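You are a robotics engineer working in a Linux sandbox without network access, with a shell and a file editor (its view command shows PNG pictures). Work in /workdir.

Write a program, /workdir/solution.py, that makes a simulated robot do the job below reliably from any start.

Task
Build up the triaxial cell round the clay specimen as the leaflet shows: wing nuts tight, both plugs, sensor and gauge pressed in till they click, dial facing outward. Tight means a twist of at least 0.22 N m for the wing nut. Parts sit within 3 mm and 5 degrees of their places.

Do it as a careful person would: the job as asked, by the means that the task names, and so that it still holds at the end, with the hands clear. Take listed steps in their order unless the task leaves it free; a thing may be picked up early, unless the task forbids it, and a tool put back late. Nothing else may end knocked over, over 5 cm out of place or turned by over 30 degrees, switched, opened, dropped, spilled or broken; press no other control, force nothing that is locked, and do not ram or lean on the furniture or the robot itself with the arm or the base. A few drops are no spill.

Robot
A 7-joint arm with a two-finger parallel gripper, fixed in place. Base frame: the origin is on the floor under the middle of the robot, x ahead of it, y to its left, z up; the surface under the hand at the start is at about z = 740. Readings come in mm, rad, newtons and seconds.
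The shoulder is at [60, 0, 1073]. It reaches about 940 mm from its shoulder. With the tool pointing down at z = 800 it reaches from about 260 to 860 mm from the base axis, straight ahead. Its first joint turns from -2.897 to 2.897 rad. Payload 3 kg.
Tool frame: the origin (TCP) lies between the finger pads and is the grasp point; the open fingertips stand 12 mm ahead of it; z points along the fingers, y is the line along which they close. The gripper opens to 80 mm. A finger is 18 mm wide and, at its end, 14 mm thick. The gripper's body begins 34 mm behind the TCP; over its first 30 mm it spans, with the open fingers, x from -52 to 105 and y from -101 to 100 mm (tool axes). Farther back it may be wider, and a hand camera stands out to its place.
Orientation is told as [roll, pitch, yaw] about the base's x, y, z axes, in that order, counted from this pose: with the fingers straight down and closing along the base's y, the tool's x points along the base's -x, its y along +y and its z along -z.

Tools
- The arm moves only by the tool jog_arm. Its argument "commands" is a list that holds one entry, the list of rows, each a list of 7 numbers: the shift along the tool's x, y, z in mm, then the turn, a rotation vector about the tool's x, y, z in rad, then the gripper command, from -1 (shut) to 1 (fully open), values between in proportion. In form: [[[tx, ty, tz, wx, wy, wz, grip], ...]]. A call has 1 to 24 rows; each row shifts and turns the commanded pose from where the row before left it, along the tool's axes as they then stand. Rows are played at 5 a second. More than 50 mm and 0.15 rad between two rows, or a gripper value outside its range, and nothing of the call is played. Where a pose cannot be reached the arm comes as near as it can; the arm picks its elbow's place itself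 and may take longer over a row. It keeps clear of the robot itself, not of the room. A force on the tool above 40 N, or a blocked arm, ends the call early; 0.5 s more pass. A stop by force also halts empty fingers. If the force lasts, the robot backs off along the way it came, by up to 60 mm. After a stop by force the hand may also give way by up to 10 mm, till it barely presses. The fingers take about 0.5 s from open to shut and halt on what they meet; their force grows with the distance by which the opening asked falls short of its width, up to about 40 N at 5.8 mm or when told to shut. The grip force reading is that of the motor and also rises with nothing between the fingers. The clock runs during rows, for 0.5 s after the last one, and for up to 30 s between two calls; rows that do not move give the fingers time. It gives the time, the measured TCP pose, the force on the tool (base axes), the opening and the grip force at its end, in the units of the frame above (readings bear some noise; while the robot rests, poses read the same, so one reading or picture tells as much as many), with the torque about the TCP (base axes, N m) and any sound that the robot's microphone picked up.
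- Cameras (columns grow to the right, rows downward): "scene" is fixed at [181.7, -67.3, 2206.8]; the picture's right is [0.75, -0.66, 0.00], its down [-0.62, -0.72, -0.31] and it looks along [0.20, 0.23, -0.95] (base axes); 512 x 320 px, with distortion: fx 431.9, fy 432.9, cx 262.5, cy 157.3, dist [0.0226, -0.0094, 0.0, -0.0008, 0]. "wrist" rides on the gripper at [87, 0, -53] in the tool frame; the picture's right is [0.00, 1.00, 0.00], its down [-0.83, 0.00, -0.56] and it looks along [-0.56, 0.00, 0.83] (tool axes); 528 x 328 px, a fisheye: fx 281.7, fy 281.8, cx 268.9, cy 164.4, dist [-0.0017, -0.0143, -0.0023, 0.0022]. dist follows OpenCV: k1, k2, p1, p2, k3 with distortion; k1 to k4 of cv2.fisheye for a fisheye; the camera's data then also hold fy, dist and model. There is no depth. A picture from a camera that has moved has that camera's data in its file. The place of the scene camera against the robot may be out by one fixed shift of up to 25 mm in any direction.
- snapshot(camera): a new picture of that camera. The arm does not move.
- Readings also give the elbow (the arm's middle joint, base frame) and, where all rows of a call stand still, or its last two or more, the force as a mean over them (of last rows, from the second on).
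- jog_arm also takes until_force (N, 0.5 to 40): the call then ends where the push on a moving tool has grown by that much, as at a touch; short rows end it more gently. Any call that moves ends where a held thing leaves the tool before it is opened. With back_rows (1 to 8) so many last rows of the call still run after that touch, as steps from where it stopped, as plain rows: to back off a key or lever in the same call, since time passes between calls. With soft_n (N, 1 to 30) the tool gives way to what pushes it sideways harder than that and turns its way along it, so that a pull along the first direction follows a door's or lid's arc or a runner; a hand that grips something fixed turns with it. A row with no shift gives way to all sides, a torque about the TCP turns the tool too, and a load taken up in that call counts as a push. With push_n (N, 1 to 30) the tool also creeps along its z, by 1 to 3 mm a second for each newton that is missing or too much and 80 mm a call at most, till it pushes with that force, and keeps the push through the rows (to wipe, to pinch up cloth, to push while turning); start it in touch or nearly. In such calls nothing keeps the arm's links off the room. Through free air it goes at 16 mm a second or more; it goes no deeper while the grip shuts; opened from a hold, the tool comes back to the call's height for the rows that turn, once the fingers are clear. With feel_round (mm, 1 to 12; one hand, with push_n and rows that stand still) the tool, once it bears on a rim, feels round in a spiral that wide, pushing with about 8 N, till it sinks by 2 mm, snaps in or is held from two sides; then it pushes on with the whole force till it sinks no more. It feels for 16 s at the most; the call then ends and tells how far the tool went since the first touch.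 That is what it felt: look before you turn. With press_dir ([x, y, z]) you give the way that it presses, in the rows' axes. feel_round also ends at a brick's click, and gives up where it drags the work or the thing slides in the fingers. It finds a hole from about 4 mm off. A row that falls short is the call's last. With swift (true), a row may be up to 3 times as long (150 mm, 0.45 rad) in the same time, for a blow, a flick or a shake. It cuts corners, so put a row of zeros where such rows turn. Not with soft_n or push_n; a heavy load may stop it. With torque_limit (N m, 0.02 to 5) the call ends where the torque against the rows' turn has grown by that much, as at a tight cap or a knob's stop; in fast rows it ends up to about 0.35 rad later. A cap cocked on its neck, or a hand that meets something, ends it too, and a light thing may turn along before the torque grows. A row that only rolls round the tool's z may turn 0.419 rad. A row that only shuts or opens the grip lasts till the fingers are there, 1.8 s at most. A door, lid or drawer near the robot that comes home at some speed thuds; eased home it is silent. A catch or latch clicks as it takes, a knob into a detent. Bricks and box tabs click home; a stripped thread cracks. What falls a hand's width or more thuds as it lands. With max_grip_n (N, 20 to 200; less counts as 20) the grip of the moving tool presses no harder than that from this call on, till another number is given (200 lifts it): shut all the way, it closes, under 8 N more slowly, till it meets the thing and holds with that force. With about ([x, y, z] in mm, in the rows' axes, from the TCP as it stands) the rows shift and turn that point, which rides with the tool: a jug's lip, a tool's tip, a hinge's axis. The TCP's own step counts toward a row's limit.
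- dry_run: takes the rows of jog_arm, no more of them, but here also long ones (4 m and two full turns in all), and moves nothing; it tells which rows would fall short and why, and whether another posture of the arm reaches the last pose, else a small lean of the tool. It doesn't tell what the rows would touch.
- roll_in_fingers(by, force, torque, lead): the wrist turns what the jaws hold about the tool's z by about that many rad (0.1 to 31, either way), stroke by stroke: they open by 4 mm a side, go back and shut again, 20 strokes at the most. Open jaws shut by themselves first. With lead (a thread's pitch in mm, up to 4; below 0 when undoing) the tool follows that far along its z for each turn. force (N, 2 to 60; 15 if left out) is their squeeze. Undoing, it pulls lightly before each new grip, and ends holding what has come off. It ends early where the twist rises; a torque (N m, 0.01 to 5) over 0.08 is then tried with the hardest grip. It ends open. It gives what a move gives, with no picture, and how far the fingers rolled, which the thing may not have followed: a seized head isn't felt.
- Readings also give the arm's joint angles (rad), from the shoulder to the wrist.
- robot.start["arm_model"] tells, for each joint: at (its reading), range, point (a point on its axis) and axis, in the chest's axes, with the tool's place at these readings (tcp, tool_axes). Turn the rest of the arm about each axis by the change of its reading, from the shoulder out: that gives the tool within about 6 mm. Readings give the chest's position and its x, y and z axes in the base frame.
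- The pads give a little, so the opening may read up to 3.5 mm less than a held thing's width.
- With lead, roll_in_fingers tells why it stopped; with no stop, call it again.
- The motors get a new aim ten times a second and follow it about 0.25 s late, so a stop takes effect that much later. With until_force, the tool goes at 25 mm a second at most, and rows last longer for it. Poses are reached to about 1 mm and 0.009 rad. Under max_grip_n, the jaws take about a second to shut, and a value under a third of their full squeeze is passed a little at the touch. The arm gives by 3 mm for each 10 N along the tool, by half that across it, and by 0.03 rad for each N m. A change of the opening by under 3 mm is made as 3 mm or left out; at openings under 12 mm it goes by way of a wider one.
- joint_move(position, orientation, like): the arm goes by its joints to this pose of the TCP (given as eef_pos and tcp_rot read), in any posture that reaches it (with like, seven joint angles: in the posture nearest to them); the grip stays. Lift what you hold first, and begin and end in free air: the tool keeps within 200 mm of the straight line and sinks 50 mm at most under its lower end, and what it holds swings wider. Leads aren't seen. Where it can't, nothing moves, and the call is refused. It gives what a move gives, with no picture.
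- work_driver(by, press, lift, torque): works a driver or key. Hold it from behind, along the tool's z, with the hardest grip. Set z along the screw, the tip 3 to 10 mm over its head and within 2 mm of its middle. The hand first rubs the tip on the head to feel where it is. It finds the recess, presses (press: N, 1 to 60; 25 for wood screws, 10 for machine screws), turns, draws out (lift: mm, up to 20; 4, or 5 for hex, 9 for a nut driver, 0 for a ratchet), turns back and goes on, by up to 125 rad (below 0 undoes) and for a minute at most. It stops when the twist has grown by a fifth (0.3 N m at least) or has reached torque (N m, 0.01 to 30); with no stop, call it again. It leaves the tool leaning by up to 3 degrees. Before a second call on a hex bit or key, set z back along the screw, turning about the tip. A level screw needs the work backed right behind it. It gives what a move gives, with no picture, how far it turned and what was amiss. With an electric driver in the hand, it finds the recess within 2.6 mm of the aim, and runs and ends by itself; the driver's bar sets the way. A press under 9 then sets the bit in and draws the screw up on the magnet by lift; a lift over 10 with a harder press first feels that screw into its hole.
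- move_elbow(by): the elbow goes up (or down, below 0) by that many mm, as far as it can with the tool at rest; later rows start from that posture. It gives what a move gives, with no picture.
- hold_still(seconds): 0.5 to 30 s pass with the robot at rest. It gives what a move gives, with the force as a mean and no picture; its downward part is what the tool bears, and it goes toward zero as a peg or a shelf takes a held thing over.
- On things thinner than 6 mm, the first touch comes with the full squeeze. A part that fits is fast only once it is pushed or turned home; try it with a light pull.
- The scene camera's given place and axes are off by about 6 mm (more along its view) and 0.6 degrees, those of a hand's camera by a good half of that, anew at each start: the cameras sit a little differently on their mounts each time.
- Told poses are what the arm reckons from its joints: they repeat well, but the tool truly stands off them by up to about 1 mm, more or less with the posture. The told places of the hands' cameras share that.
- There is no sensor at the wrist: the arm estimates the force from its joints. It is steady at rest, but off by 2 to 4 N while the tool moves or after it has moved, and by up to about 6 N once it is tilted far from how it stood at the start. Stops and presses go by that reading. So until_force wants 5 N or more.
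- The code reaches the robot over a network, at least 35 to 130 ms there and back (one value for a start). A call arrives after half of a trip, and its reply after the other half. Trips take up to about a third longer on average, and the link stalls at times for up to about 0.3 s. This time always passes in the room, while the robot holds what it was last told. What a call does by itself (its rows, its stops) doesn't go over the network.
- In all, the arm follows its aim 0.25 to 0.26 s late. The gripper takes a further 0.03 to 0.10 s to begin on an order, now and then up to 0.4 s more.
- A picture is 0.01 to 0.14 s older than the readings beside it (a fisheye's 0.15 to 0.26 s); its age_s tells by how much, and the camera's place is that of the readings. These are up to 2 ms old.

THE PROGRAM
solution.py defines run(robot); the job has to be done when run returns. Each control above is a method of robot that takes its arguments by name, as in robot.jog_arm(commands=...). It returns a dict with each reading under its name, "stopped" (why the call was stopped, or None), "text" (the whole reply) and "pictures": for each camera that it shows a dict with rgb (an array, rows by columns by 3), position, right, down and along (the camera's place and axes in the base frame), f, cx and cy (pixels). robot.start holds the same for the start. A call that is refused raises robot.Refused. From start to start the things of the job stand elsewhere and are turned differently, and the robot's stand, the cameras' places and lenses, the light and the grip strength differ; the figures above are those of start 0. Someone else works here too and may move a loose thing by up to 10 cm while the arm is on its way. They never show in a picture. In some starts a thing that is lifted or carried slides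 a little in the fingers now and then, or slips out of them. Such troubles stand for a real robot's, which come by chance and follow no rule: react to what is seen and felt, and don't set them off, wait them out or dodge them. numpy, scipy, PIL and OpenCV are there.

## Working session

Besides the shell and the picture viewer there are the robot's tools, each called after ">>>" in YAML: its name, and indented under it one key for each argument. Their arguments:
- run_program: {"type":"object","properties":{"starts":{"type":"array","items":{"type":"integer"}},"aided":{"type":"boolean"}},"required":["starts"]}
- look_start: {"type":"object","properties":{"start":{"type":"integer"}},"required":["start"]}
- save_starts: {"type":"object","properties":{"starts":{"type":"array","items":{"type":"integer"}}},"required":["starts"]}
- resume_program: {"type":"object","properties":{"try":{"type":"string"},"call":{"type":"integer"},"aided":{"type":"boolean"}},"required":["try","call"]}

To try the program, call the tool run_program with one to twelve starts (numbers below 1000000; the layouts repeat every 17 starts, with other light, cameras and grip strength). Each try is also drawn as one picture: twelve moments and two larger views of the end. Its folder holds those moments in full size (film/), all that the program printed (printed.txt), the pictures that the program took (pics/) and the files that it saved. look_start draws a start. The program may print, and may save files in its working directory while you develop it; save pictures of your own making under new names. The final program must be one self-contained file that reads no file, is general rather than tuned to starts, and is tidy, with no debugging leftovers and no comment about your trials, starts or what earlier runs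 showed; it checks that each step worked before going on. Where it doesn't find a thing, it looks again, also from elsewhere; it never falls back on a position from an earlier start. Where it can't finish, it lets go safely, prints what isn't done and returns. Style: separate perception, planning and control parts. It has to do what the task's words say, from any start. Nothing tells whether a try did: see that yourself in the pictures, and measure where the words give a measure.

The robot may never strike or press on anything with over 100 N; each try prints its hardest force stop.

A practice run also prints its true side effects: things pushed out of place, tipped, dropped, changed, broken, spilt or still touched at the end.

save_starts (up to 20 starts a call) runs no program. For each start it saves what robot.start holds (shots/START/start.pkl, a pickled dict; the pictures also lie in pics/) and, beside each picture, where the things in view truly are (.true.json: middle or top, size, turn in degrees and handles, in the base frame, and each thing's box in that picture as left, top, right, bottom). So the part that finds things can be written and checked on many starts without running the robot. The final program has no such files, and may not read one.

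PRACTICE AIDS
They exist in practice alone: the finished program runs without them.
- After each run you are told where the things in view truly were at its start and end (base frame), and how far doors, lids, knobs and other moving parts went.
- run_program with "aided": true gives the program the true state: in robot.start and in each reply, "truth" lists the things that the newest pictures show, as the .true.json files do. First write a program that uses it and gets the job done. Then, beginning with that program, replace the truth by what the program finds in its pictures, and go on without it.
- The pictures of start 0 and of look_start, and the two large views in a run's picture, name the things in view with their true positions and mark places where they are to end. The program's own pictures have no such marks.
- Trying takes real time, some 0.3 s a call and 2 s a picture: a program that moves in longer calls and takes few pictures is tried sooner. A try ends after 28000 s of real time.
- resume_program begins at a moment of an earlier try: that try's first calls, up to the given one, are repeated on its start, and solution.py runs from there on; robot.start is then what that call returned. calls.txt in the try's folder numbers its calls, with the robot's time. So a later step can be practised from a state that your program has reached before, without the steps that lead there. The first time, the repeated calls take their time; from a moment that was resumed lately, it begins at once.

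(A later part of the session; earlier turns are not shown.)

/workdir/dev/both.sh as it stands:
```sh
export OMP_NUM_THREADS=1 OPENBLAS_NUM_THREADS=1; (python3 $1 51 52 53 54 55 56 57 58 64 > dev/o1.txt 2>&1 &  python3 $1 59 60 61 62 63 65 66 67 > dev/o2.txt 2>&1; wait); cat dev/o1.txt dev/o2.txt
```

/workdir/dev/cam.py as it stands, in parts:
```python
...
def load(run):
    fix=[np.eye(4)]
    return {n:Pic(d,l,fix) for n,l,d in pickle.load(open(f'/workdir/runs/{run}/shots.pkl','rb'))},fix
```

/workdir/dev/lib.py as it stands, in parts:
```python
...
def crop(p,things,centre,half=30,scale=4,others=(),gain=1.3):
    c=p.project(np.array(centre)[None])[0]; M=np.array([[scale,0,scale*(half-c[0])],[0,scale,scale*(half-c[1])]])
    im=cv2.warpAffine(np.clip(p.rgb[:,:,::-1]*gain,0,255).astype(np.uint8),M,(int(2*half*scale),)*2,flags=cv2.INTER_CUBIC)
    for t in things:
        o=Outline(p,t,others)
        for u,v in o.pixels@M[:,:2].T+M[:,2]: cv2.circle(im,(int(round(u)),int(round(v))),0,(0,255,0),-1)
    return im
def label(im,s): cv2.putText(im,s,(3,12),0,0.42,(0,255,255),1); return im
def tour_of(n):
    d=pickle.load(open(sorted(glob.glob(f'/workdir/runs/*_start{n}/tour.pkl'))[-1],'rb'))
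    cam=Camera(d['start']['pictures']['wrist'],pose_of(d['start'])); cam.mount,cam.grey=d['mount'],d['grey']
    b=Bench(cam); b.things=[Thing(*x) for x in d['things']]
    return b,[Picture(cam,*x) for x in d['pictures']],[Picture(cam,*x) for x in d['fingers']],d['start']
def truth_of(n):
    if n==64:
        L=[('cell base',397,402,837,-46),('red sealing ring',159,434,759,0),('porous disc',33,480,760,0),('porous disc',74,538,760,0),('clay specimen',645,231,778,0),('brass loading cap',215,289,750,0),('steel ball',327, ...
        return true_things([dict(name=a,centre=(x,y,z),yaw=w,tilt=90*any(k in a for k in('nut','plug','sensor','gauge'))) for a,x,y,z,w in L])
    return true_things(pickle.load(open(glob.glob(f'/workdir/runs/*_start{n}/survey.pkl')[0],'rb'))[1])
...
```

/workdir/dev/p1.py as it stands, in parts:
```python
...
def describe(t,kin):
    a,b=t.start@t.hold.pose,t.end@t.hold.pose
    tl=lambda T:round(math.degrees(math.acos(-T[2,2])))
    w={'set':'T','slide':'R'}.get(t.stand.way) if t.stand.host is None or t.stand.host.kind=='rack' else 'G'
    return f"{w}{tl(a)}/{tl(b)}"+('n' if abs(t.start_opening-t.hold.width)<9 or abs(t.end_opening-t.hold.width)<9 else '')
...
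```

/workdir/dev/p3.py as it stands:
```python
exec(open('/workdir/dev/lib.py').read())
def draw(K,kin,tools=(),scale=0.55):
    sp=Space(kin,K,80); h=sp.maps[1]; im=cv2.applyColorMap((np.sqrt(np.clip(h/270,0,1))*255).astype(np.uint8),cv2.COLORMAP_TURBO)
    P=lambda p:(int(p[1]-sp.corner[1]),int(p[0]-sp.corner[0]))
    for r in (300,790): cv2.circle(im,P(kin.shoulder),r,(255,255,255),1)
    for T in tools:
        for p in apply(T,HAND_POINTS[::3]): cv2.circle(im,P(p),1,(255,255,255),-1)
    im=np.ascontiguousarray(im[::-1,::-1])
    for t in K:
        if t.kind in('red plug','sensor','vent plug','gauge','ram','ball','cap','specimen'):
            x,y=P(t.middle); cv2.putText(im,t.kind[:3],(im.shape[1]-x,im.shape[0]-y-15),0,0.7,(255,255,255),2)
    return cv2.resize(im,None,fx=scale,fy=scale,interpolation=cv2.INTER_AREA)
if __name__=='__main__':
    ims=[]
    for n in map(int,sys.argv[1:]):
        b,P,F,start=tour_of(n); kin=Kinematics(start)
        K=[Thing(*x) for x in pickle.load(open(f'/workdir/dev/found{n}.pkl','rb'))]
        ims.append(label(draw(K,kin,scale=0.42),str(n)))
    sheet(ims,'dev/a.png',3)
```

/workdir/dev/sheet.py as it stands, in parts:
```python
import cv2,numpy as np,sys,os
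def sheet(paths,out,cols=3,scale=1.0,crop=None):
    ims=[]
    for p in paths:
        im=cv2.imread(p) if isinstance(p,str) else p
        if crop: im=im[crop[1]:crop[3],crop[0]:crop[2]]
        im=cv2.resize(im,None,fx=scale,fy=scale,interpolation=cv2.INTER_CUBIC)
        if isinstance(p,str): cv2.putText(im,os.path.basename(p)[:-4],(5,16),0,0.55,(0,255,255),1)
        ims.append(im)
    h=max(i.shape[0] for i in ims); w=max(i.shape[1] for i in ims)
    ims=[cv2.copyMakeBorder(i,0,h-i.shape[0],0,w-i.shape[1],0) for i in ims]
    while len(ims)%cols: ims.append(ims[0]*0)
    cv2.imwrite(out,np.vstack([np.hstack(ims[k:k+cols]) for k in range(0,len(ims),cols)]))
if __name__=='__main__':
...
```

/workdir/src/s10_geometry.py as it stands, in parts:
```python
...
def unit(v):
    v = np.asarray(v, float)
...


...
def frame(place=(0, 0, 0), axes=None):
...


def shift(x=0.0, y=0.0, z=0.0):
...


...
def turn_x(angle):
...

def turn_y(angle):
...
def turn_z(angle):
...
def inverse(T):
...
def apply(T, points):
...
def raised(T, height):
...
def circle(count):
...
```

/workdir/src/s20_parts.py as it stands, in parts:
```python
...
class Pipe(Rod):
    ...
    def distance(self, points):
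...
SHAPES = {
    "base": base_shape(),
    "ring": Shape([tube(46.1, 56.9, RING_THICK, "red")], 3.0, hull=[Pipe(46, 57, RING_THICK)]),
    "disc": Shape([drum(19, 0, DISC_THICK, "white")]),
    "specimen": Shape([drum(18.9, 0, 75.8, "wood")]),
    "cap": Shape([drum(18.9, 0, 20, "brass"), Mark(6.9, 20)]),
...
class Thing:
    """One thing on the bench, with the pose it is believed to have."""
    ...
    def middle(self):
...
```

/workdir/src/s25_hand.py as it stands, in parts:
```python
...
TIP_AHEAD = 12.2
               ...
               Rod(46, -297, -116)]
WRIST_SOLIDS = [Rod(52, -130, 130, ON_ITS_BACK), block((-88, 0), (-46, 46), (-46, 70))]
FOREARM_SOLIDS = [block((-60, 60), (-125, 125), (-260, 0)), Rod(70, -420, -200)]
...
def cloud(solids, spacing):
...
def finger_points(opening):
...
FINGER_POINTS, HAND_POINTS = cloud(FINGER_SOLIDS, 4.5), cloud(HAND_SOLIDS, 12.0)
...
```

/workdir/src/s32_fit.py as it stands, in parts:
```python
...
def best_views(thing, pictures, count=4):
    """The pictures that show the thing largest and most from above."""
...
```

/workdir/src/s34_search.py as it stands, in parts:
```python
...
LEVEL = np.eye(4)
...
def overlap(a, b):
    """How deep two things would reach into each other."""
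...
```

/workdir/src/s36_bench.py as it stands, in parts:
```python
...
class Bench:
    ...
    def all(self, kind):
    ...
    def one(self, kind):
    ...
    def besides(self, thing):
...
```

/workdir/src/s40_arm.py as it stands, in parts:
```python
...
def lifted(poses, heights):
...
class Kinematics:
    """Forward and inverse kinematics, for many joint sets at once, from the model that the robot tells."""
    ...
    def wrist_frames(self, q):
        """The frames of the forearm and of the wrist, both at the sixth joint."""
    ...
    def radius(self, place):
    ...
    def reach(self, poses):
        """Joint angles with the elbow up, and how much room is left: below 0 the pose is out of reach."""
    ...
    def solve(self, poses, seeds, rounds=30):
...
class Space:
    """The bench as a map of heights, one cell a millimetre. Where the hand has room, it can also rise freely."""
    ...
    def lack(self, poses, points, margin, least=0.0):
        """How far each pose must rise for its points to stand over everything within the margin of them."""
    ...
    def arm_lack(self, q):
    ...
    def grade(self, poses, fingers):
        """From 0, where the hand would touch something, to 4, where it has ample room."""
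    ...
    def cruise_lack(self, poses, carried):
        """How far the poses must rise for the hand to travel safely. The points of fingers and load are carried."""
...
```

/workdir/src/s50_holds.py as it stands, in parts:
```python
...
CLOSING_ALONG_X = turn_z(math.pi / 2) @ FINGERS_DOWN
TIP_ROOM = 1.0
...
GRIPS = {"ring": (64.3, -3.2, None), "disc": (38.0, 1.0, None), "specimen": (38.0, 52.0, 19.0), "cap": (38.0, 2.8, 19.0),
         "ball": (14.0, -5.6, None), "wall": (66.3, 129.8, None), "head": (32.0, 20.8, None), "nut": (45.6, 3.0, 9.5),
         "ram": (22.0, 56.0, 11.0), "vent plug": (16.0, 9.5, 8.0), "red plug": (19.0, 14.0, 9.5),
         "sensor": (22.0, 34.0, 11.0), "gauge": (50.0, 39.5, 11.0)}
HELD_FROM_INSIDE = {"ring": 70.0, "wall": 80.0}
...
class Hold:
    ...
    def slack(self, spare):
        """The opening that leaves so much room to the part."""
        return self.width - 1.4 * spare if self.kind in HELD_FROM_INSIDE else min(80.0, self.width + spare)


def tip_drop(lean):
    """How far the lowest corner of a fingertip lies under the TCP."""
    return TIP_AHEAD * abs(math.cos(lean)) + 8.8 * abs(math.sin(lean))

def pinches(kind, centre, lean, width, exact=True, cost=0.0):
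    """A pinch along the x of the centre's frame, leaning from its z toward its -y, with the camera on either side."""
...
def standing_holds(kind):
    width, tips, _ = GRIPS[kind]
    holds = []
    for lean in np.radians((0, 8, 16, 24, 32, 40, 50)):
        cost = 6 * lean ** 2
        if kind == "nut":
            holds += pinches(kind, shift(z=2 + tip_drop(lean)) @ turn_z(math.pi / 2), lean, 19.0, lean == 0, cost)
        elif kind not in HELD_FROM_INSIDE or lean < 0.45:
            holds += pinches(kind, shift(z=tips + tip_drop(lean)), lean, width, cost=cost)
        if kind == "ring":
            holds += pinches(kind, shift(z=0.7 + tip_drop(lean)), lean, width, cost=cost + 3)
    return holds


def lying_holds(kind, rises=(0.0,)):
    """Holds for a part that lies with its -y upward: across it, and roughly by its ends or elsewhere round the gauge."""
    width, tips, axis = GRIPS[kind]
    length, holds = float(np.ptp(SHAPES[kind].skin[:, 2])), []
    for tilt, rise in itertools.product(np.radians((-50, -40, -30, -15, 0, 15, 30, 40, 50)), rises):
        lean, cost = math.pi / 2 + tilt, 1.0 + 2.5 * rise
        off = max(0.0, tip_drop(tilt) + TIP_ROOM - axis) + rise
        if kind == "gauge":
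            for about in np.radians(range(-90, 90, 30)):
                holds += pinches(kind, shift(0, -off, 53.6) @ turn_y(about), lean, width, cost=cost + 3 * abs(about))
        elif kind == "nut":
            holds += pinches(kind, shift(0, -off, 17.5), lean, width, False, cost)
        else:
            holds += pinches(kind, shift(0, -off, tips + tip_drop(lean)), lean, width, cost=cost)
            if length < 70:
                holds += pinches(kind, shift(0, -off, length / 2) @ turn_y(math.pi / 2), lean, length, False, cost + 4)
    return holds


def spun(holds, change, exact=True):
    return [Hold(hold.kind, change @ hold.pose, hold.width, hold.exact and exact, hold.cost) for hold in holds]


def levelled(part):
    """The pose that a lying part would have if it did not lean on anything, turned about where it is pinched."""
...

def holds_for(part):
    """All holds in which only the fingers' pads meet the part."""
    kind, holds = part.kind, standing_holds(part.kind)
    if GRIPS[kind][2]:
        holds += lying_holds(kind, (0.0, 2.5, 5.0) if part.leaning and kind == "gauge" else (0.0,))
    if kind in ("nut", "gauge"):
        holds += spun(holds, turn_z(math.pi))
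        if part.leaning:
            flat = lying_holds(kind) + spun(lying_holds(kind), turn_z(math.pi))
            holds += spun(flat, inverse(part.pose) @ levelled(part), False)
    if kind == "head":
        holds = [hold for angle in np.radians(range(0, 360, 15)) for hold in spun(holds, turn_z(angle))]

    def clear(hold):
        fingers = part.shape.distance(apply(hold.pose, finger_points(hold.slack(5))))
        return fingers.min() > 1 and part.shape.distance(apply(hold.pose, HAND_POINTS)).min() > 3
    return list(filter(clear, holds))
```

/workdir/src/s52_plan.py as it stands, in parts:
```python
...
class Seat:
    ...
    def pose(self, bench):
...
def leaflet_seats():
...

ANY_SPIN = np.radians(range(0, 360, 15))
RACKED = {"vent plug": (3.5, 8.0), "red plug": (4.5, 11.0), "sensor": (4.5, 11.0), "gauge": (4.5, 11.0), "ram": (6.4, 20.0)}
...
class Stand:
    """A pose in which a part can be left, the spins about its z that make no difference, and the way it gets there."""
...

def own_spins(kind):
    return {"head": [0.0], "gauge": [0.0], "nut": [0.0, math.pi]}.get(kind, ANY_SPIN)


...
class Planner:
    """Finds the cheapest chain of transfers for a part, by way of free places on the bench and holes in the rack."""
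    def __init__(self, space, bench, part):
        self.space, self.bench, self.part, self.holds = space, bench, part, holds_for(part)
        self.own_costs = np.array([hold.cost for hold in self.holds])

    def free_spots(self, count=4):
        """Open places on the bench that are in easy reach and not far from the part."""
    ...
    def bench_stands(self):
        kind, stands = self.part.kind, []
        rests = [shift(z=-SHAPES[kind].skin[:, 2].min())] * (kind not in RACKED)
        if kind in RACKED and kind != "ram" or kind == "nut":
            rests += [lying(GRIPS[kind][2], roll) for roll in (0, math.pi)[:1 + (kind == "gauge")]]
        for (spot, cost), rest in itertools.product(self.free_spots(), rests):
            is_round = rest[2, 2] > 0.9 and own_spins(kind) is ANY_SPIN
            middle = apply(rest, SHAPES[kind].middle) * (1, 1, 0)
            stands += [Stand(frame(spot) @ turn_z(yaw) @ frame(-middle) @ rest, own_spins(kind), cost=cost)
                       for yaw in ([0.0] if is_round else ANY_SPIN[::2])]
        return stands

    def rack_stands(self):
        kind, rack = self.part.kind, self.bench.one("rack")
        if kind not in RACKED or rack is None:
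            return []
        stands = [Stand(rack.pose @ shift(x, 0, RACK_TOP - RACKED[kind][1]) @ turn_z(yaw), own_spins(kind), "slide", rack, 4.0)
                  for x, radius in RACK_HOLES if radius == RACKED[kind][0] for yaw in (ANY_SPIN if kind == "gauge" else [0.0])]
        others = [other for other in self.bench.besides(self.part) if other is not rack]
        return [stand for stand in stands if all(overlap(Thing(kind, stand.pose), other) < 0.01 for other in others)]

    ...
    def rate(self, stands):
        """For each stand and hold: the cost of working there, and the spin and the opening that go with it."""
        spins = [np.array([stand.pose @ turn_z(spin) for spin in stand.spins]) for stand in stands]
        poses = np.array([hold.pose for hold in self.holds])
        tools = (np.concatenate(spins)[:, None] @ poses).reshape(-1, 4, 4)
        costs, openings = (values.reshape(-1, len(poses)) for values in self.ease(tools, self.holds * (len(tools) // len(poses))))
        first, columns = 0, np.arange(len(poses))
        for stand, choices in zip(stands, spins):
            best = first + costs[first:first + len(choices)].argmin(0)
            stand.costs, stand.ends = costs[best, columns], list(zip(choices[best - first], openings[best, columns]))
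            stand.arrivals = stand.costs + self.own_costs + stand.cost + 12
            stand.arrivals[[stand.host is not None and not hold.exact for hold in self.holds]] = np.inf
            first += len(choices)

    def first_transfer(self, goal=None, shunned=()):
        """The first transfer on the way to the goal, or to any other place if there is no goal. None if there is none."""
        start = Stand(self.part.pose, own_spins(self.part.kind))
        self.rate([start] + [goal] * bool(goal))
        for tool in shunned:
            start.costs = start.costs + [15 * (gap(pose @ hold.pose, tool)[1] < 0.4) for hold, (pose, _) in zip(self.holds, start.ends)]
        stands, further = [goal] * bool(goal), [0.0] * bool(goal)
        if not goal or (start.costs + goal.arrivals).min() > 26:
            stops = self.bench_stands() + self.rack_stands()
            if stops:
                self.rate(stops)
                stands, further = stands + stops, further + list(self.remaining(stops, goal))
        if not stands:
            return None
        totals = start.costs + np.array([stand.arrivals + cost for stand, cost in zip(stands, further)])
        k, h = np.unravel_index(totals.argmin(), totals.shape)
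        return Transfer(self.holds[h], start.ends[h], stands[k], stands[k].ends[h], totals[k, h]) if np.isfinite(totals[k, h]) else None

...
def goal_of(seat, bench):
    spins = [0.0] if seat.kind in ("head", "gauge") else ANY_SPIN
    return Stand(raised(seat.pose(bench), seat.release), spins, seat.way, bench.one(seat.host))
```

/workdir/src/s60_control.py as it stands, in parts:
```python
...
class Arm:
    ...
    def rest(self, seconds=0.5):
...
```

```bash
cd /workdir; python3 - <<'EOF'
s=open('src/s25_hand.py').read()
s=s.replace("(-46, 46), (-46, 70))]","(-46, 46), (-46, 54))]")
open('src/s25_hand.py','w').write(s)
s=open('src/s50_holds.py').read()
s=s.replace('''    for lean in np.radians((0, 8, 16, 24, 32, 40, 50)):
        cost = 6 * lean ** 2
''','''    for lean in np.radians((0, 8, 16, 24, 32, 40, 50)[:4 if kind in HELD_FROM_INSIDE else 7]):
        cost = 6 * lean ** 2
''').replace("        elif kind not in HELD_FROM_INSIDE or lean < 0.45:\n","        else:\n")
a=s.index('def lying_holds'); b=s.index('def spun')
s=s[:a]+'''def slantwise(kind, about):
    """The middle and the width of a round part, as pads meet it that close at this angle to its cross section."""
    skin = SHAPES[kind].skin
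    centre = shift(z=np.ptp(skin[:, 2]) / 2 + 4) @ turn_y(about)
    seen = apply(inverse(centre), skin)
    met = seen[np.abs(seen[:, 2]) < 10, 0]
    return centre @ shift((met.max() + met.min()) / 2), float(np.ptp(met))


def lying_holds(kind, rises=(0.0,)):
    """Holds for a part that lies with its -y upward: across it and, for want of room, from other sides."""
    width, tips, axis = GRIPS[kind]
    holds = []
    for tilt, rise in itertools.product(np.radians((-50, -40, -30, -15, 0, 15, 30, 40, 50)), rises):
        lean, cost = math.pi / 2 + tilt, 1.0 + 2.5 * rise + abs(tilt)
        above = shift(y=-max(0.0, tip_drop(tilt) + TIP_ROOM - axis) - rise)
        if kind == "gauge":
            for about in np.radians(range(-90, 90, 30)):
                holds += pinches(kind, above @ shift(z=53.6) @ turn_y(about), lean, width, cost=cost + 3 * abs(about))
        elif kind == "nut":
            holds += pinches(kind, above @ shift(z=18), lean, width, False, cost)
        else:
            holds += pinches(kind, above @ shift(z=tips + tip_drop(lean)), lean, width, cost=cost)
            for about in np.radians((90, -20, 20, -70, 70)):
                centre, span = slantwise(kind, about)
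                if span < 70 and abs(tilt) < 0.8:
                    holds += pinches(kind, above @ centre, lean, span, False, cost + 3 + 12 * abs(math.sin(2 * about)))
    return holds


'''+s[b:]
open('src/s50_holds.py','w').write(s)
s=open('src/s52_plan.py').read()
s=s.replace("ANY_SPIN = np.radians(range(0, 360, 15))","ANY_SPIN = [turn_z(angle) for angle in np.radians(range(0, 360, 15))]\nHALF_TURNS = ANY_SPIN[::12]\nTOPPLING = [shift(z=9.5 * abs(math.sin(tilt))) @ turn_x(tilt) @ spin for tilt in (0.0, -0.22, 0.22) for spin in HALF_TURNS]")
s=s.replace('''{"head": [0.0], "gauge": [0.0], "nut": [0.0, math.pi]}''','''{"head": [LEVEL], "gauge": [LEVEL], "nut": HALF_TURNS}''')
s=s.replace('''            stands += [Stand(frame(spot) @ turn_z(yaw) @ frame(-middle) @ rest, own_spins(kind), cost=cost)
                       for yaw in ([0.0] if is_round else ANY_SPIN[::2])]''','''            spins = TOPPLING if kind == "nut" and rest[2, 2] > 0.9 else own_spins(kind)
            stands += [Stand(frame(spot) @ yaw @ frame(-middle) @ rest, spins, cost=cost)
                       for yaw in ([LEVEL] if is_round else ANY_SPIN[::2])]''')
s=s.replace("@ turn_z(yaw), own_spins(kind), \"slide\"","@ yaw, own_spins(kind), \"slide\"").replace('''else [0.0])]''','''else [LEVEL])]''')
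s=s.replace("np.array([stand.pose @ turn_z(spin) for spin in stand.spins])","stand.pose @ np.array(stand.spins)")
s=s.replace('''spins = [0.0] if seat.kind''','''spins = [LEVEL] if seat.kind''')
open('src/s52_plan.py','w').write(s)
EOF
time bash dev/both.sh dev/p1.py
```

```text
51 60 nut:T0/0T30/47G0/0=40 nut:FAIL(r821)=0 vent:T30/30G50/40=36 red :FAIL(r657)=0 gaug:T0/0R50/40G16/16=45 sens:T0/0G0/90=30
52 52 nut:T0/0T30/47G0/0=40 nut:T15/15T50/27G0/0=41 nut:FAIL(r840)=0 vent:G40/50n=27 red :G15/75n=27 gaug:R30/64G16/16=40 sens:FAIL(r702)=0
53 53 nut:T15/15T30/47G0/0=42 nut:FAIL(r423)=0 vent:T0/0G50/40=33 red :T0/0G15/75=30 gaug:G40/50=19 sens:T30/30G0/90=45
54 38 spec:T16/16G0/0=27 nut:T40/37G0/0=39 nut:T15/15T30/47G0/0=41 vent:G50/40=22 red :T15/15G15/75=27 gaug:FAIL(r733)=0 sens:G15/75=21
55 44 nut:T30/30T30/47G0/0=49 nut:T15/15T30/47G0/0=41 nut:T40/37G0/0=40 gaug:R30/64G16/16=33 sens:T5/5G15/75=32
56 42 cap:G24/24=19 nut:T0/0T30/47G0/0=39 vent:G40/50=31 red :T30/0G15/75=34 gaug:R30/64G16/16=34 sens:G40/50=19
57 43 nut:T15/15T30/47G0/0=46 nut:T15/15T30/47G0/0=41 nut:FAIL(r749)=0 vent:T15/0G40/50=36 red :T15/15G15/75=27 gaug:R15/75G16/16=34 sens:G0/90=21
58 44 nut:FAIL(r708)=0 nut:T0/0T30/47G0/0=40 vent:T15/15G50/40=33 red :T15/0G15/75=30 gaug:R30/64G60/60=34 sens:T15/15G15/75=27
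64 36 nut:T15/15T30/47G0/0=41 vent:G50/40=26 gaug:R30/60G16/16=34
59 43 nut:T0/0T30/47G0/0=41 nut:FAIL(r735)=0 vent:T15/0G50/40=37 gaug:R43/64G16/16=39
60 51 nut:FAIL(r567)=0 vent:G40/50=28 red :T40/40R30/60G16/16=47 gaug:R30/60G16/16=31 sens:T0/0G30/60=27
61 48 nut:T30/47G0/0=33 vent:T0/0G50/40=38 gaug:T15/15R30/60G16/16=46
62 54 spec:T50/50G0/0=27 nut:FAIL(r616)=0 nut:T30/30T30/47G0/0=41 nut:FAIL(r511)=0 nut:T40/37G0/0=39 vent:T5/5G50/40=40 gaug:R35/64G24/24=48
63 61 ring:T24/24G0/0=44 disc:G0/0=22 nut:T15/15T30/47G0/0=40 nut:T0/0T30/47G0/0=39 nut:T30/47G0/0=43 nut:T15/15T30/47G0/0=40 vent:G40/50n=24 red :T0/0R30/60G16/16=47 gaug:R50/40G16/16=31 sens:G15/75=19
65 50 spec:T32/32G0/0=28 nut:FAIL(r800)=0 nut:T15/15T30/47G0/0=40 nut:T0/0T30/47G0/0=39 vent:T0/0G50/40=32 red :FAIL(r738)=0 gaug:FAIL(r886)=0 sens:FAIL(r868)=0
66 44 nut:T30/30T30/47G0/0=41 vent:FAIL(r659)=0 red :T0/0G15/75=27 gaug:R30/64G16/16=36 sens:R15/75G8/8=35
67 43 nut:T30/47G0/0=36 nut:FAIL(r478)=0 nut:T40/37G0/0=39 vent:T15/15G50/40=42 gaug:T15/15R30/60G32/32=51 sens:T0/0G0/90=41
real	6m57.451s
user	12m13.801s
sys	1m3.211s
```

```bash
cd /workdir; cat > dev/p5.py <<'EOF'
exec(open('/workdir/dev/p3.py').read().split("if __name__")[0])
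FAILS=[(51,'nut',821),(51,'red plug',657),(52,'nut',840),(52,'sensor',702),(53,'nut',423),(54,'gauge',733),(57,'nut',749),(58,'nut',708),(59,'nut',735),(60,'nut',567),(62,'nut',616),(62,'nut',511),(65,'nut',800),(65,'red plug',738),(65,'gauge',886),(65,'sensor',868),(66,'vent plug',659),(67,'nut',478)]
def scene(n,kind,r):
    b,P,F,start=tour_of(n); T=truth_of(n); kin=Kinematics(start)
    K=[Thing(*x) for x in pickle.load(open(f'/workdir/dev/found{n}.pkl','rb'))]
    if n in(62,66): K=[k for k in K if k.kind!='nut']+[t for t in T if t.kind=='nut']
    K=[k for k in K if k.kind!='ball']+[t for t in T if t.kind=='ball']
    b.things=K; b.footprint=[Thing(t.kind,t.pose) for t in K]
    for seat in leaflet_seats():
        part=[t for t in b.all(seat.kind) if not t.fitted][0]
        if part.kind==kind and abs(kin.radius(part.middle)-r)<2: return b,kin,part,seat
        part.pose=seat.pose(b); part.fitted=True
if __name__=='__main__':
    ims=[]
    for f in FAILS:
        b,kin,part,seat=scene(*f); sp=Space(kin,b.things,80); h=np.pad(sp.maps[1],200); c=np.rint(part.middle[:2]-sp.corner).astype(int)+200
        im=cv2.applyColorMap((np.sqrt(np.clip(h[c[0]-130:c[0]+130,c[1]-130:c[1]+130]/270,0,1))*255).astype(np.uint8),cv2.COLORMAP_TURBO)
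        d=unit((kin.shoulder-part.middle)[:2]); cv2.arrowedLine(im,(int(130+d[1]*90),int(130+d[0]*90)),(int(130+d[1]*125),int(130+d[0]*125)),(255,255,255),1)
        ims.append(label(np.ascontiguousarray(im[::-1,::-1]),str(f)))
    sheet(ims,'dev/a.png',6)
EOF
python3 dev/p5.py
```

```text
(no output)
```

View /workdir/dev/a.png

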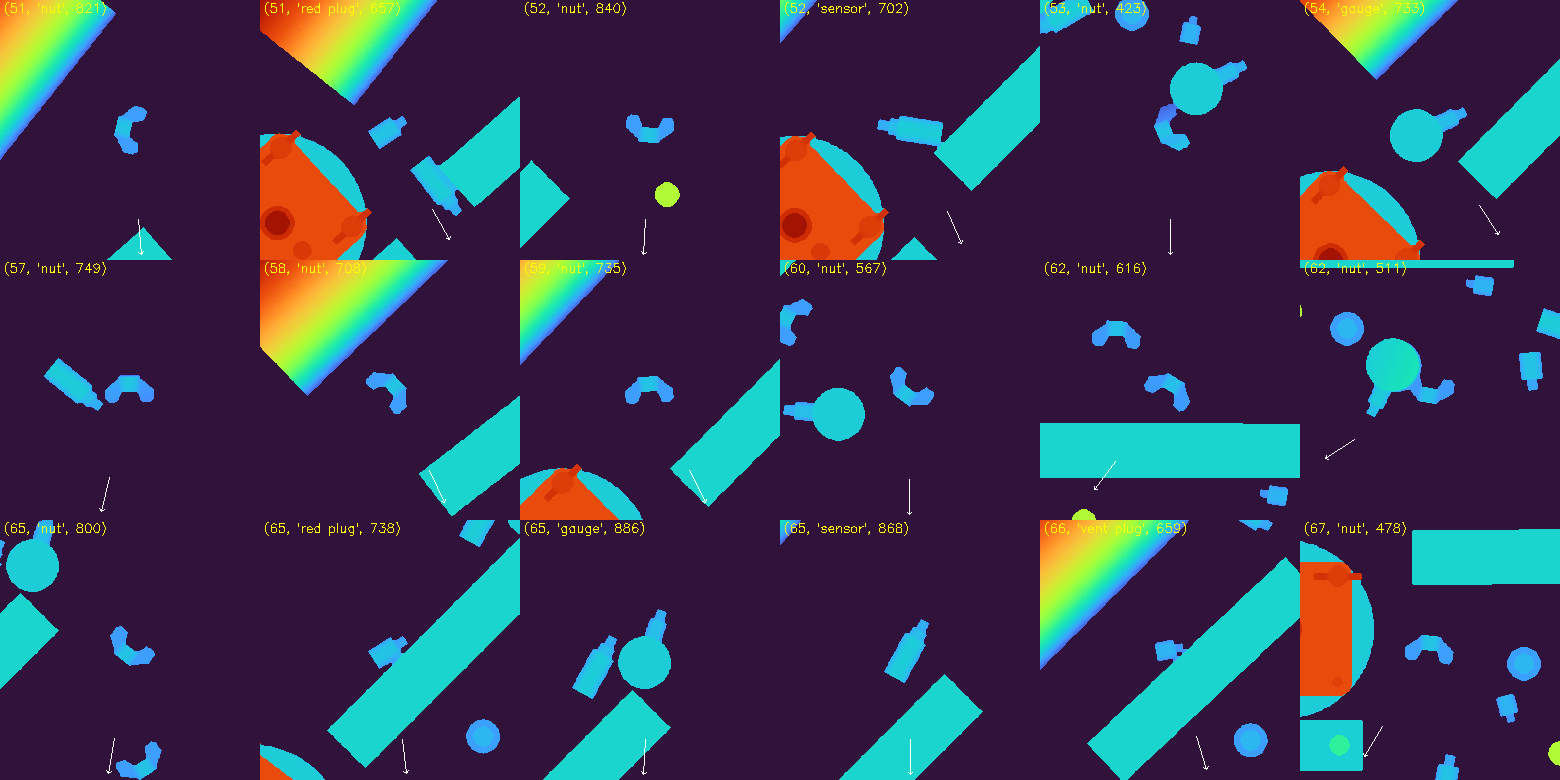

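```bash
cd /workdir; python3 - <<'EOF'
s=open('src/s50_holds.py').read()
a=s.index('def slantwise'); b=s.index('def spun')
s=s[:a]+'''def over_the_bench(kind, tilt):
    """How far the TCP stays over the axis of a lying part, for the fingertips to clear the bench."""
    return max(0.0, tip_drop(tilt) + TIP_ROOM - GRIPS[kind][2])


def lying_holds(kind, rises=(0.0,)):
    """Holds across a part that lies with its -y upward."""
    width, tips, _ = GRIPS[kind]
    holds = []
    for tilt, rise in itertools.product(np.radians((-50, -40, -30, -15, 0, 15, 30, 40, 50)), rises):
        lean, cost = math.pi / 2 + tilt, 1.0 + 2.5 * rise + abs(tilt)
        above = shift(y=-over_the_bench(kind, tilt) - rise)
        if kind == "gauge":
            for about in np.radians(range(-90, 90, 30)):
                holds += pinches(kind, above @ shift(z=53.6) @ turn_y(about), lean, width, cost=cost + 3 * abs(about))
        elif kind == "nut":
            holds += pinches(kind, above @ shift(z=18), lean, width, False, cost)
        else:
            holds += pinches(kind, above @ shift(z=tips + tip_drop(lean)), lean, width, cost=cost)
    return holds


@functools.cache
def makeshift_holds(kind):
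    """Rough holds from all sides of a lying part, for want of room: wherever the pads would bear against each other."""
    shape, holds = SHAPES[kind], []
    skin = cloud(shape.hull, 1.0)
    for about, tilt in itertools.product(np.radians(range(0, 180, 15)), np.radians(range(-45, 46, 15))):
        for side in np.arange(-5, 6) * max(4.0, shape.size / 6):
            centre = shift(0, -over_the_bench(kind, tilt), shape.middle[2]) @ turn_y(about) @ shift(z=side)
            points = apply(inverse(centre @ turn_x(math.pi / 2 + tilt) @ CLOSING_ALONG_X), skin)
            narrow, met, wide = (points[(np.abs(points[:, 0]) < 9 + more) & (points[:, 2] < TIP_AHEAD + more)] for more in (-2, 0, 2))
            if len(narrow) < 50:
                continue
            low, high = met[:, 1].min(), met[:, 1].max()
            left, right = met[met[:, 1] < low + 0.3, ::2], met[met[:, 1] > high - 0.3, ::2]
            skew = np.linalg.norm(left[:, None] - right, axis=2).min() / (high - low)
            steep = np.ptp(wide[:, 1]) - np.ptp(narrow[:, 1])
            if skew < 0.4 and steep < 3.2 and 6 < high - low < 72:
                cost = 4 + 15 * skew + 2 * steep + abs(tilt) + 0.1 * abs(side)
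                holds += pinches(kind, centre @ shift(-(low + high) / 2), math.pi / 2 + tilt, round(high - low), False, cost)
    return holds


'''+s[b:]
a=s.index('def holds_for')
s=s[:a]+'''def holds_for(part):
    """The usual holds for the part and the makeshift ones, as far as only the fingers' pads meet it."""
    kind, usual, makeshift = part.kind, standing_holds(part.kind), []
    if GRIPS[kind][2]:
        usual += lying_holds(kind, (0.0, 2.5, 5.0) if part.leaning and kind == "gauge" else (0.0,))
        makeshift += [] if part.upright else makeshift_holds(kind)
    if kind in ("nut", "gauge"):
        usual, makeshift = usual + spun(usual, turn_z(math.pi)), makeshift + spun(makeshift, turn_z(math.pi))
        if part.leaning:
            flat = lying_holds(kind) + spun(lying_holds(kind), turn_z(math.pi))
            makeshift = spun(flat + makeshift, inverse(part.pose) @ levelled(part), False)
    if kind == "head":
        usual = [hold for angle in np.radians(range(0, 360, 15)) for hold in spun(usual, turn_z(angle))]
    return [hold for hold in usual if hold.clears(part.shape)], makeshift
'''
s=s.replace('''min(80.0, self.width + spare)
''','''min(80.0, self.width + spare)

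    def clears(self, shape):
        fingers = shape.distance(apply(self.pose, finger_points(self.slack(6))))
        return fingers.min() > 1 and shape.distance(apply(self.pose, HAND_POINTS)).min() > 3
''')
open('src/s50_holds.py','w').write(s)
s=open('src/s52_plan.py').read()
s=s.replace('''def own_spins(kind):
    return {"head": [LEVEL], "gauge": [LEVEL], "nut": HALF_TURNS}.get(kind, ANY_SPIN)
''','''def own_spins(kind, pose):
    if kind in ("head", "gauge"):
        return [LEVEL]
    return HALF_TURNS if kind == "nut" or abs(pose[2, 2]) < 0.5 else ANY_SPIN
''')
s=s.replace('''        self.space, self.bench, self.part, self.holds = space, bench, part, holds_for(part)
        self.own_costs = np.array([hold.cost for hold in self.holds])
''','''        self.space, self.bench, self.part = space, bench, part
        self.start = Stand(part.pose, own_spins(part.kind, part.pose))
        usual, self.holds = holds_for(part)
        if self.holds:
            self.rate([self.start])
            fair = [self.holds[k] for k in np.argsort(self.start.arrivals)[:60] if np.isfinite(self.start.arrivals[k])]
            usual += [hold for hold in fair if hold.clears(part.shape)][:24]
        self.holds = usual
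''')
s=s.replace("stand.costs + self.own_costs + stand.cost","stand.costs + [hold.cost for hold in self.holds] + stand.cost")
s=s.replace('''            is_round = rest[2, 2] > 0.9 and own_spins(kind) is ANY_SPIN
''','').replace("else own_spins(kind)\n","else own_spins(kind, rest)\n").replace("if is_round else","if spins is ANY_SPIN else")
s=s.replace('@ yaw, own_spins(kind), "slide"','@ yaw, own_spins(kind, LEVEL), "slide"')
s=s.replace("start = Stand(self.part.pose, own_spins(self.part.kind))","start = self.start")
open('src/s52_plan.py','w').write(s)
EOF
cat > dev/p6.py <<'EOF'
exec(open('/workdir/dev/p5.py').read().split("if __name__")[0])
exec(open('/workdir/dev/p1.py').read().split("for n in map")[0].split('\n',1)[1])
for k in ('nut','vent plug','red plug','sensor','gauge'):
    t0=time.time(); print(k,len(makeshift_holds(k)),round(time.time()-t0,1),end='; ')
print()
for f in FAILS:
    b,kin,part,seat=scene(*f); t0=time.time(); sp=Space(kin,b.besides(part),80); goal=goal_of(seat,b); pl=Planner(sp,b,part); t=pl.first_transfer(goal)
    print(f,round(time.time()-t0,1),len(pl.holds),'start',np.isfinite(pl.start.costs).sum(),'goal',goal.arrivals.min().round(),'spots',len(pl.free_spots()),t and (describe(t,kin),round(t.cost),round(t.hold.cost,1),t.hold.width))
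EOF
OMP_NUM_THREADS=1 python3 dev/p6.py
```

```text
Traceback (most recent call last):
  File "/workdir/dev/p6.py", line 1, in <module>
    exec(open('/workdir/dev/p5.py').read().split("if __name__")[0])
    ~~~~^^^^^^^^^^^^^^^^^^^^^^^^^^^^^^^^^^^^^^^^^^^^^^^^^^^^^^^^^^^
  File "<string>", line 1
    exec(open('/workdir/dev/p3.py').read().split("
                                                 ^
SyntaxError: unterminated string literal (detected at line 1)
```

```bash
cd /workdir; python3 - <<'EOF'
s=open('dev/p5.py').read().split('\n',1)[1].split("if __name__")[0]
d=open('dev/p1.py').read().split("for n in map")[0].split('\n',1)[1]
open('dev/lib.py','a').write(s+d)
s=open('dev/p6.py').read().split('\n',2)[2]
open('dev/p6.py','w').write("exec(open('/workdir/dev/lib.py').read())\n"+s)
EOF
sed -i "s/^    ap = .*//" dev/lib.py; OMP_NUM_THREADS=1 python3 dev/p6.py
```

```text
nut 930 0.2; vent plug 818 0.1; red plug 882 0.2; sensor 532 0.2; gauge 750 0.3; 
(51, 'nut', 821) 5.6 88 start 24 goal 12.0 spots 4 ('T30/49', 32, np.float64(6.5), 46)
(51, 'red plug', 657) 2.4 33 start 1 goal 13.0 spots 4 ('T30/30', 48, np.float64(15.8), 27)
(52, 'nut', 840) 3.9 74 start 10 goal 12.0 spots 4 ('T15/15', 52, np.float64(4.3), 46)
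(52, 'sensor', 702) 2.1 33 start 1 goal 14.0 spots 4 ('T30/30', 38, np.float64(12.2), 25)
(53, 'nut', 423) 4.9 88 start 24 goal 12.0 spots 4 None
(54, 'gauge', 733) 4.0 139 start 3 goal 12.0 spots 4 ('T30/30', 49, np.float64(5.2), 50)
(57, 'nut', 749) 4.8 88 start 24 goal 12.0 spots 4 ('T0/8', 45, np.float64(5.7), 14)
(58, 'nut', 708) 4.5 88 start 24 goal 15.0 spots 4 ('T30/30', 50, np.float64(6.8), 38)
(59, 'nut', 735) 4.6 88 start 24 goal 12.0 spots 4 ('T30/30', 48, np.float64(6.6), 14)
(60, 'nut', 567) 3.9 64 start 0 goal 12.0 spots 4 None
(62, 'nut', 616) 5.5 88 start 24 goal 12.0 spots 4 ('T0/0', 44, np.float64(4.8), 46)
(62, 'nut', 511) 5.1 88 start 24 goal 12.0 spots 4 ('T0/0', 45, np.float64(5.9), 38)
(65, 'nut', 800) 3.8 64 start 0 goal 12.0 spots 4 None
(65, 'red plug', 738) 2.2 32 start 0 goal 13.0 spots 4 None
(65, 'gauge', 886) 3.6 136 start 0 goal 13.0 spots 4 None
(65, 'sensor', 868) 2.1 34 start 2 goal 14.0 spots 4 ('T30/30', 42, np.float64(10.3), 45)
(66, 'vent plug', 659) 2.6 49 start 17 goal 14.0 spots 4 ('T15/15', 47, np.float64(7.1), 23)
(67, 'nut', 478) 4.7 88 start 24 goal 12.0 spots 4 ('T30/30', 45, np.float64(6.0), 38)
```

```bash
cd /workdir; cat > dev/p7.py <<'EOF'
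exec(open('/workdir/dev/lib.py').read())
for f in [(60,'nut',567),(65,'nut',800),(62,'nut',616),(53,'nut',423)]:
    b,kin,part,seat=scene(*f); sp=Space(kin,b.besides(part),80); goal=goal_of(seat,b); pl=Planner(sp,b,part); t=pl.first_transfer(goal)
    print(f,part.leaning,part.pose[:3].round(3), [(o.kind,round(overlap(part,o))) for o in b.besides(part) if np.linalg.norm(o.middle-part.middle)<60])
    T=np.array([part.pose@h.pose for h in lying_holds('nut')+spun(lying_holds('nut'),turn_z(math.pi))]); T=T[T[:,2,2]<0]
    print(sp.lack(T,finger_points(56),1),sp.lack(T,HAND_POINTS,4),kin.reach(T)[1],sep='\n')
EOF
OMP_NUM_THREADS=1 python3 dev/p7.py
```

```text
(60, 'nut', 567) False [[  0.61  -0.     0.8  617.13]
 [  0.8    0.    -0.61   4.54]
 [  0.     1.     0.   749.5 ]] [('nut', 24)]
[-0.85 -0.85 -0.87 -0.87 -0.9  -0.9  -0.95 -0.95 -1.   -1.   -0.95 -0.95 -0.9  -0.9  -0.87 -0.87 -0.85 -0.85]
[-10.98  26.58 -24.83   8.05 -34.91 -10.77 -33.02 -33.02 -28.24 -28.24 -27.58 -27.58 -10.77 -15.96   8.05  -2.83  26.58  11.02]
[ 0.66  0.66  0.78  0.78  0.89  0.83  1.    0.91  0.9   0.9   0.68  0.68  0.37  0.37  0.23  0.23 -0.    0.7 ]
(65, 'nut', 800) False [[   0.59   -0.      0.81  837.8 ]
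 [   0.81    0.     -0.59 -133.21]
 [  -0.      1.      0.    749.5 ]] [('nut', 24)]
[-0.85 -0.85 -0.87 -0.87 -0.9  -0.9  -0.95 -0.95 -1.   -1.   -0.95 -0.95 -0.9  -0.9  -0.87 -0.87 -0.85 -0.85]
[-10.98  26.58 -23.42   8.05 -26.04 -10.77 -24.54 -24.54 -25.2  -25.2  -18.47 -18.47 -10.77 -10.91   8.05  -4.55  26.58   2.65]
[-1.   -1.   -1.   -1.   -1.   -1.   -1.   -1.   -1.   -1.    0.48  0.48  0.57  0.57  0.55  0.55  0.38  0.38]
(62, 'nut', 616) False [[  -0.53    0.     -0.85  560.09]
 [  -0.85   -0.      0.53 -380.31]
 [   0.      1.      0.    749.  ]] []
[14.14 14.14 12.29 12.29 13.99 13.99 16.4  16.4  23.5  23.5  20.06 20.06 17.97 17.97 17.84 17.84 18.48 18.48]
[ 13.52  51.08  -0.33  32.55 -10.41  13.73 -17.97 -13.75 -22.7  -22.7  -17.97 -17.97 -10.27 -13.04   8.55  -7.42  27.08  -2.39]
[-1.    0.    0.12  0.17  0.22  0.22  0.3   0.62  0.37  0.98  0.4   0.89  0.41  0.73  0.4   0.51 -1.   -1.  ]
(53, 'nut', 423) True [[  0.87   0.3    0.4  478.46]
 [  0.37   0.13  -0.92  12.63]
 [ -0.33   0.94   0.   749.18]] []
[24.28 24.28 21.96 21.96 20.26 20.26 20.63 20.63 32.88 32.28 30.26 30.26 27.27 27.27 26.28 26.28 26.51 26.51]
[20.22 29.65  9.77 12.11  4.44  4.44  3.32  3.32  5.26  5.26  3.35  3.35  1.04  1.04 13.03  7.06 35.17 35.17]
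[ 0.94  0.94  0.86  0.86  0.79  0.79  0.69  0.69  0.62  0.62  0.26  0.6   0.03  0.6  -1.    0.61 -1.    0.63]
```

```bash
cd /workdir; python3 - <<'EOF'
s=open('src/s50_holds.py').read()
s=s.replace('''            flat = lying_holds(kind) + spun(lying_holds(kind), turn_z(math.pi))
            makeshift = spun(flat + makeshift, inverse(part.pose) @ levelled(part), False)
''','''            level = inverse(part.pose) @ levelled(part)
            usual += spun(lying_holds(kind), level, False) + spun(lying_holds(kind), level @ turn_z(math.pi), False)
            makeshift = spun(makeshift, level)
''')
open('src/s50_holds.py','w').write(s)
s=open('src/s52_plan.py').read()
s=s.replace('''        for (spot, cost), rest in''','''        if self.part.leaning:
            rests.append(raised(self.part.pose, -apply(self.part.pose, self.part.shape.skin)[:, 2].min()))
        for (spot, cost), rest in''')
open('src/s52_plan.py','w').write(s)
EOF
cat > dev/p7.py <<'EOF'
exec(open('/workdir/dev/lib.py').read())
for f in [(65,'red plug',738)]:
    b,kin,part,seat=scene(*f); sp=Space(kin,b.besides(part),80); H=makeshift_holds(part.kind)
    print(apply(inverse(b.one('rack').pose)@part.pose,[(0,0,0),(0,0,11),(0,0,37)]))
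    out=[]
    for s in HALF_TURNS:
        for h in H:
            T=part.pose@s@h.pose
            if T[2,2]<0: out.append((sp.lack(T[None],np.vstack([finger_points(h.width+6),finger_points(h.width)]),1)[0],sp.lack(T[None],HAND_POINTS,4)[0],kin.reach([T])[1][0] if len(out)<0 else 0,h.width,h.cost))
    print(np.array(sorted(out)[:10]))
    P=tour_of(65)[1]; cv2.imwrite('dev/a.png',np.hstack([crop(p,[part,b.one('rack')],part.middle,half=50,scale=4) for p in best_views(part,P,3)]))
EOF
OMP_NUM_THREADS=1 python3 dev/p7.py; (bash dev/both.sh dev/v9.py > dev/v9.out 2>&1 &)
```

```text
[[-18.01  35.74   9.5 ]
 [-28.74  38.17   9.5 ]
 [-54.1   43.91   9.5 ]]
[[ -1.   -23.2    0.    24.     5.6 ]
 [ -1.   -23.2    0.    24.     5.6 ]
 [ -1.   -23.2    0.    26.    11.04]
 [ -1.   -23.2    0.    26.    11.04]
 [ -1.   -23.2    0.    29.    12.01]
 [ -1.   -23.2    0.    29.    12.01]
 [ -1.   -23.2    0.    35.     4.91]
 [ -1.   -23.2    0.    35.     4.91]
 [ -1.   -23.2    0.    37.     4.73]
 [ -1.   -23.2    0.    37.     4.73]]
```

View /workdir/dev/a.png

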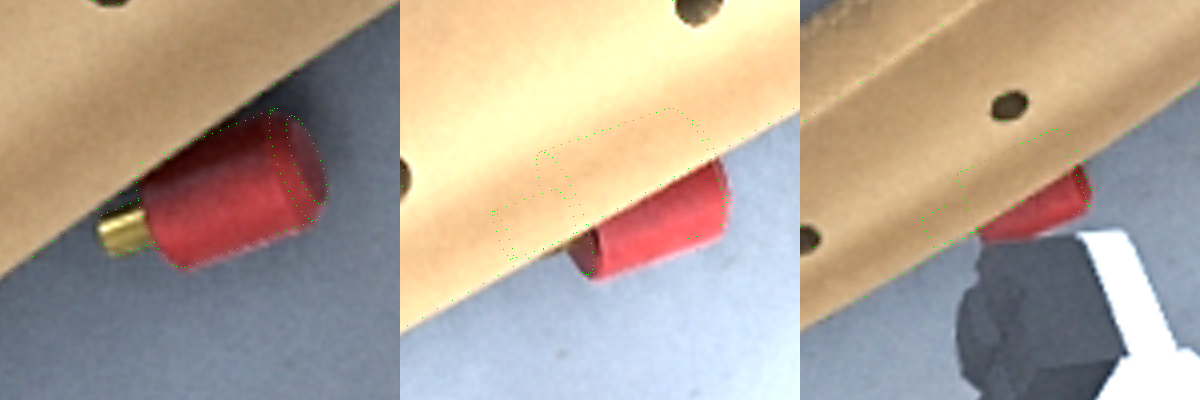

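```bash
cd /workdir; cat > dev/p7.py <<'EOF'
exec(open('/workdir/dev/lib.py').read())
for f in [(65,'red plug',738)]:
    b,kin,part,seat=scene(*f); sp=Space(kin,b.besides(part),80); H=makeshift_holds(part.kind)
    out=[]
    for s in HALF_TURNS:
        for h in H:
            T=part.pose@s@h.pose
            if T[2,2]<0 and sp.grade(T[None],np.vstack([finger_points(h.width+6),finger_points(h.width)]))[0]:
                q,room=kin.reach([T]); rise=sp.cruise_lack([T],finger_points(80))+part.shape.size
                out.append((h.cost,h.width,T[2,2],room[0],rise[0],kin.solve(lifted(T[None],rise),q,15)[1][0],sp.arm_lack(q)[0],h.clears(part.shape)))
    print(len(out)); print(np.array(sorted(out)[:14]))
EOF
OMP_NUM_THREADS=1 python3 dev/p7.py
```

```text
40
[[   4.73   37.     -1.      0.01  113.91   -0.03   33.63    1.  ]
 [   4.73   37.     -1.      0.65  113.91    0.76   37.34    1.  ]
 [   4.91   35.     -1.      0.15  113.91    0.13   15.62    1.  ]
 [   4.91   35.     -1.      0.62  113.91    0.71   36.04    1.  ]
 [   5.17   35.     -0.97    0.06  113.96    0.13   36.33    1.  ]
 [   5.17   35.     -0.97    0.06  113.96    0.2    37.41    1.  ]
 [   5.39   37.     -0.97   -0.02  113.96   -0.04   40.03    1.  ]
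 [   5.39   37.     -0.97    0.28  113.96    0.36   42.27    1.  ]
 [   5.57   35.     -0.97   -0.13  113.96    0.13   39.56    1.  ]
 [   5.57   35.     -0.97   -0.12  113.96    0.12   38.84    1.  ]
 [   5.6    24.     -1.      0.15  113.91    0.14   38.01    1.  ]
 [   5.6    24.     -1.      0.6   113.91    0.67   39.41    1.  ]
 [   5.66   37.     -0.87   -1.    114.01   -1.   -211.24    1.  ]
 [   5.66   37.     -0.87   -1.    114.01   -1.   -211.24    1.  ]]
```

```bash
cd /workdir; cat > dev/p8.py <<'EOF'
exec(open('/workdir/dev/lib.py').read())
ims=[]
for n in (0,1,3,4,7,11):
    st=pickle.load(open(f'shots/{n}/start.pkl','rb')); kin=Kinematics(st); c=st['pictures']['scene']; q=np.array(st['joint angles'])[None]
    f,w=kin.wrist_frames(q); K=np.array([[c['f'],0,c['cx']],[0,c.get('fy',c['f']),c['cy']],[0,0,1]]); T=frame(c['position'],np.c_[c['right'],c['down'],c['along']])
    pr=lambda P:cv2.projectPoints(apply(inverse(T),P),np.zeros(3),np.zeros(3),K,np.array(c['dist'],float))[0][:,0]
    o=pr(f[0][:3,3][None])[0]; s=3; M=np.array([[s,0,250-s*o[0]],[0,s,200-s*o[1]]]); im=cv2.warpAffine(c['rgb'][:,:,::-1].copy(),M,(500,400),flags=cv2.INTER_CUBIC)
    for P,col in ((apply(f[0],[(0,y,z) for y in(0,50,100,130) for z in (0,-100,-200)]),(0,0,255)),(apply(f[0],[(0,y,z) for y in(-50,-100,-130) for z in (0,-100,-200)]),(255,0,0)),(apply(w[0],[(-88,0,0),(-88,0,-50),(-88,0,-80),(-132,0,0)]),(0,255,0))):
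        for u,v in pr(P)@M[:,:2].T+M[:,2]: cv2.circle(im,(int(u),int(v)),3,col,-1)
    ims.append(im)
sheet(ims,'dev/a.png',3)
EOF
python3 dev/p8.py
```

```text
(no output)
```

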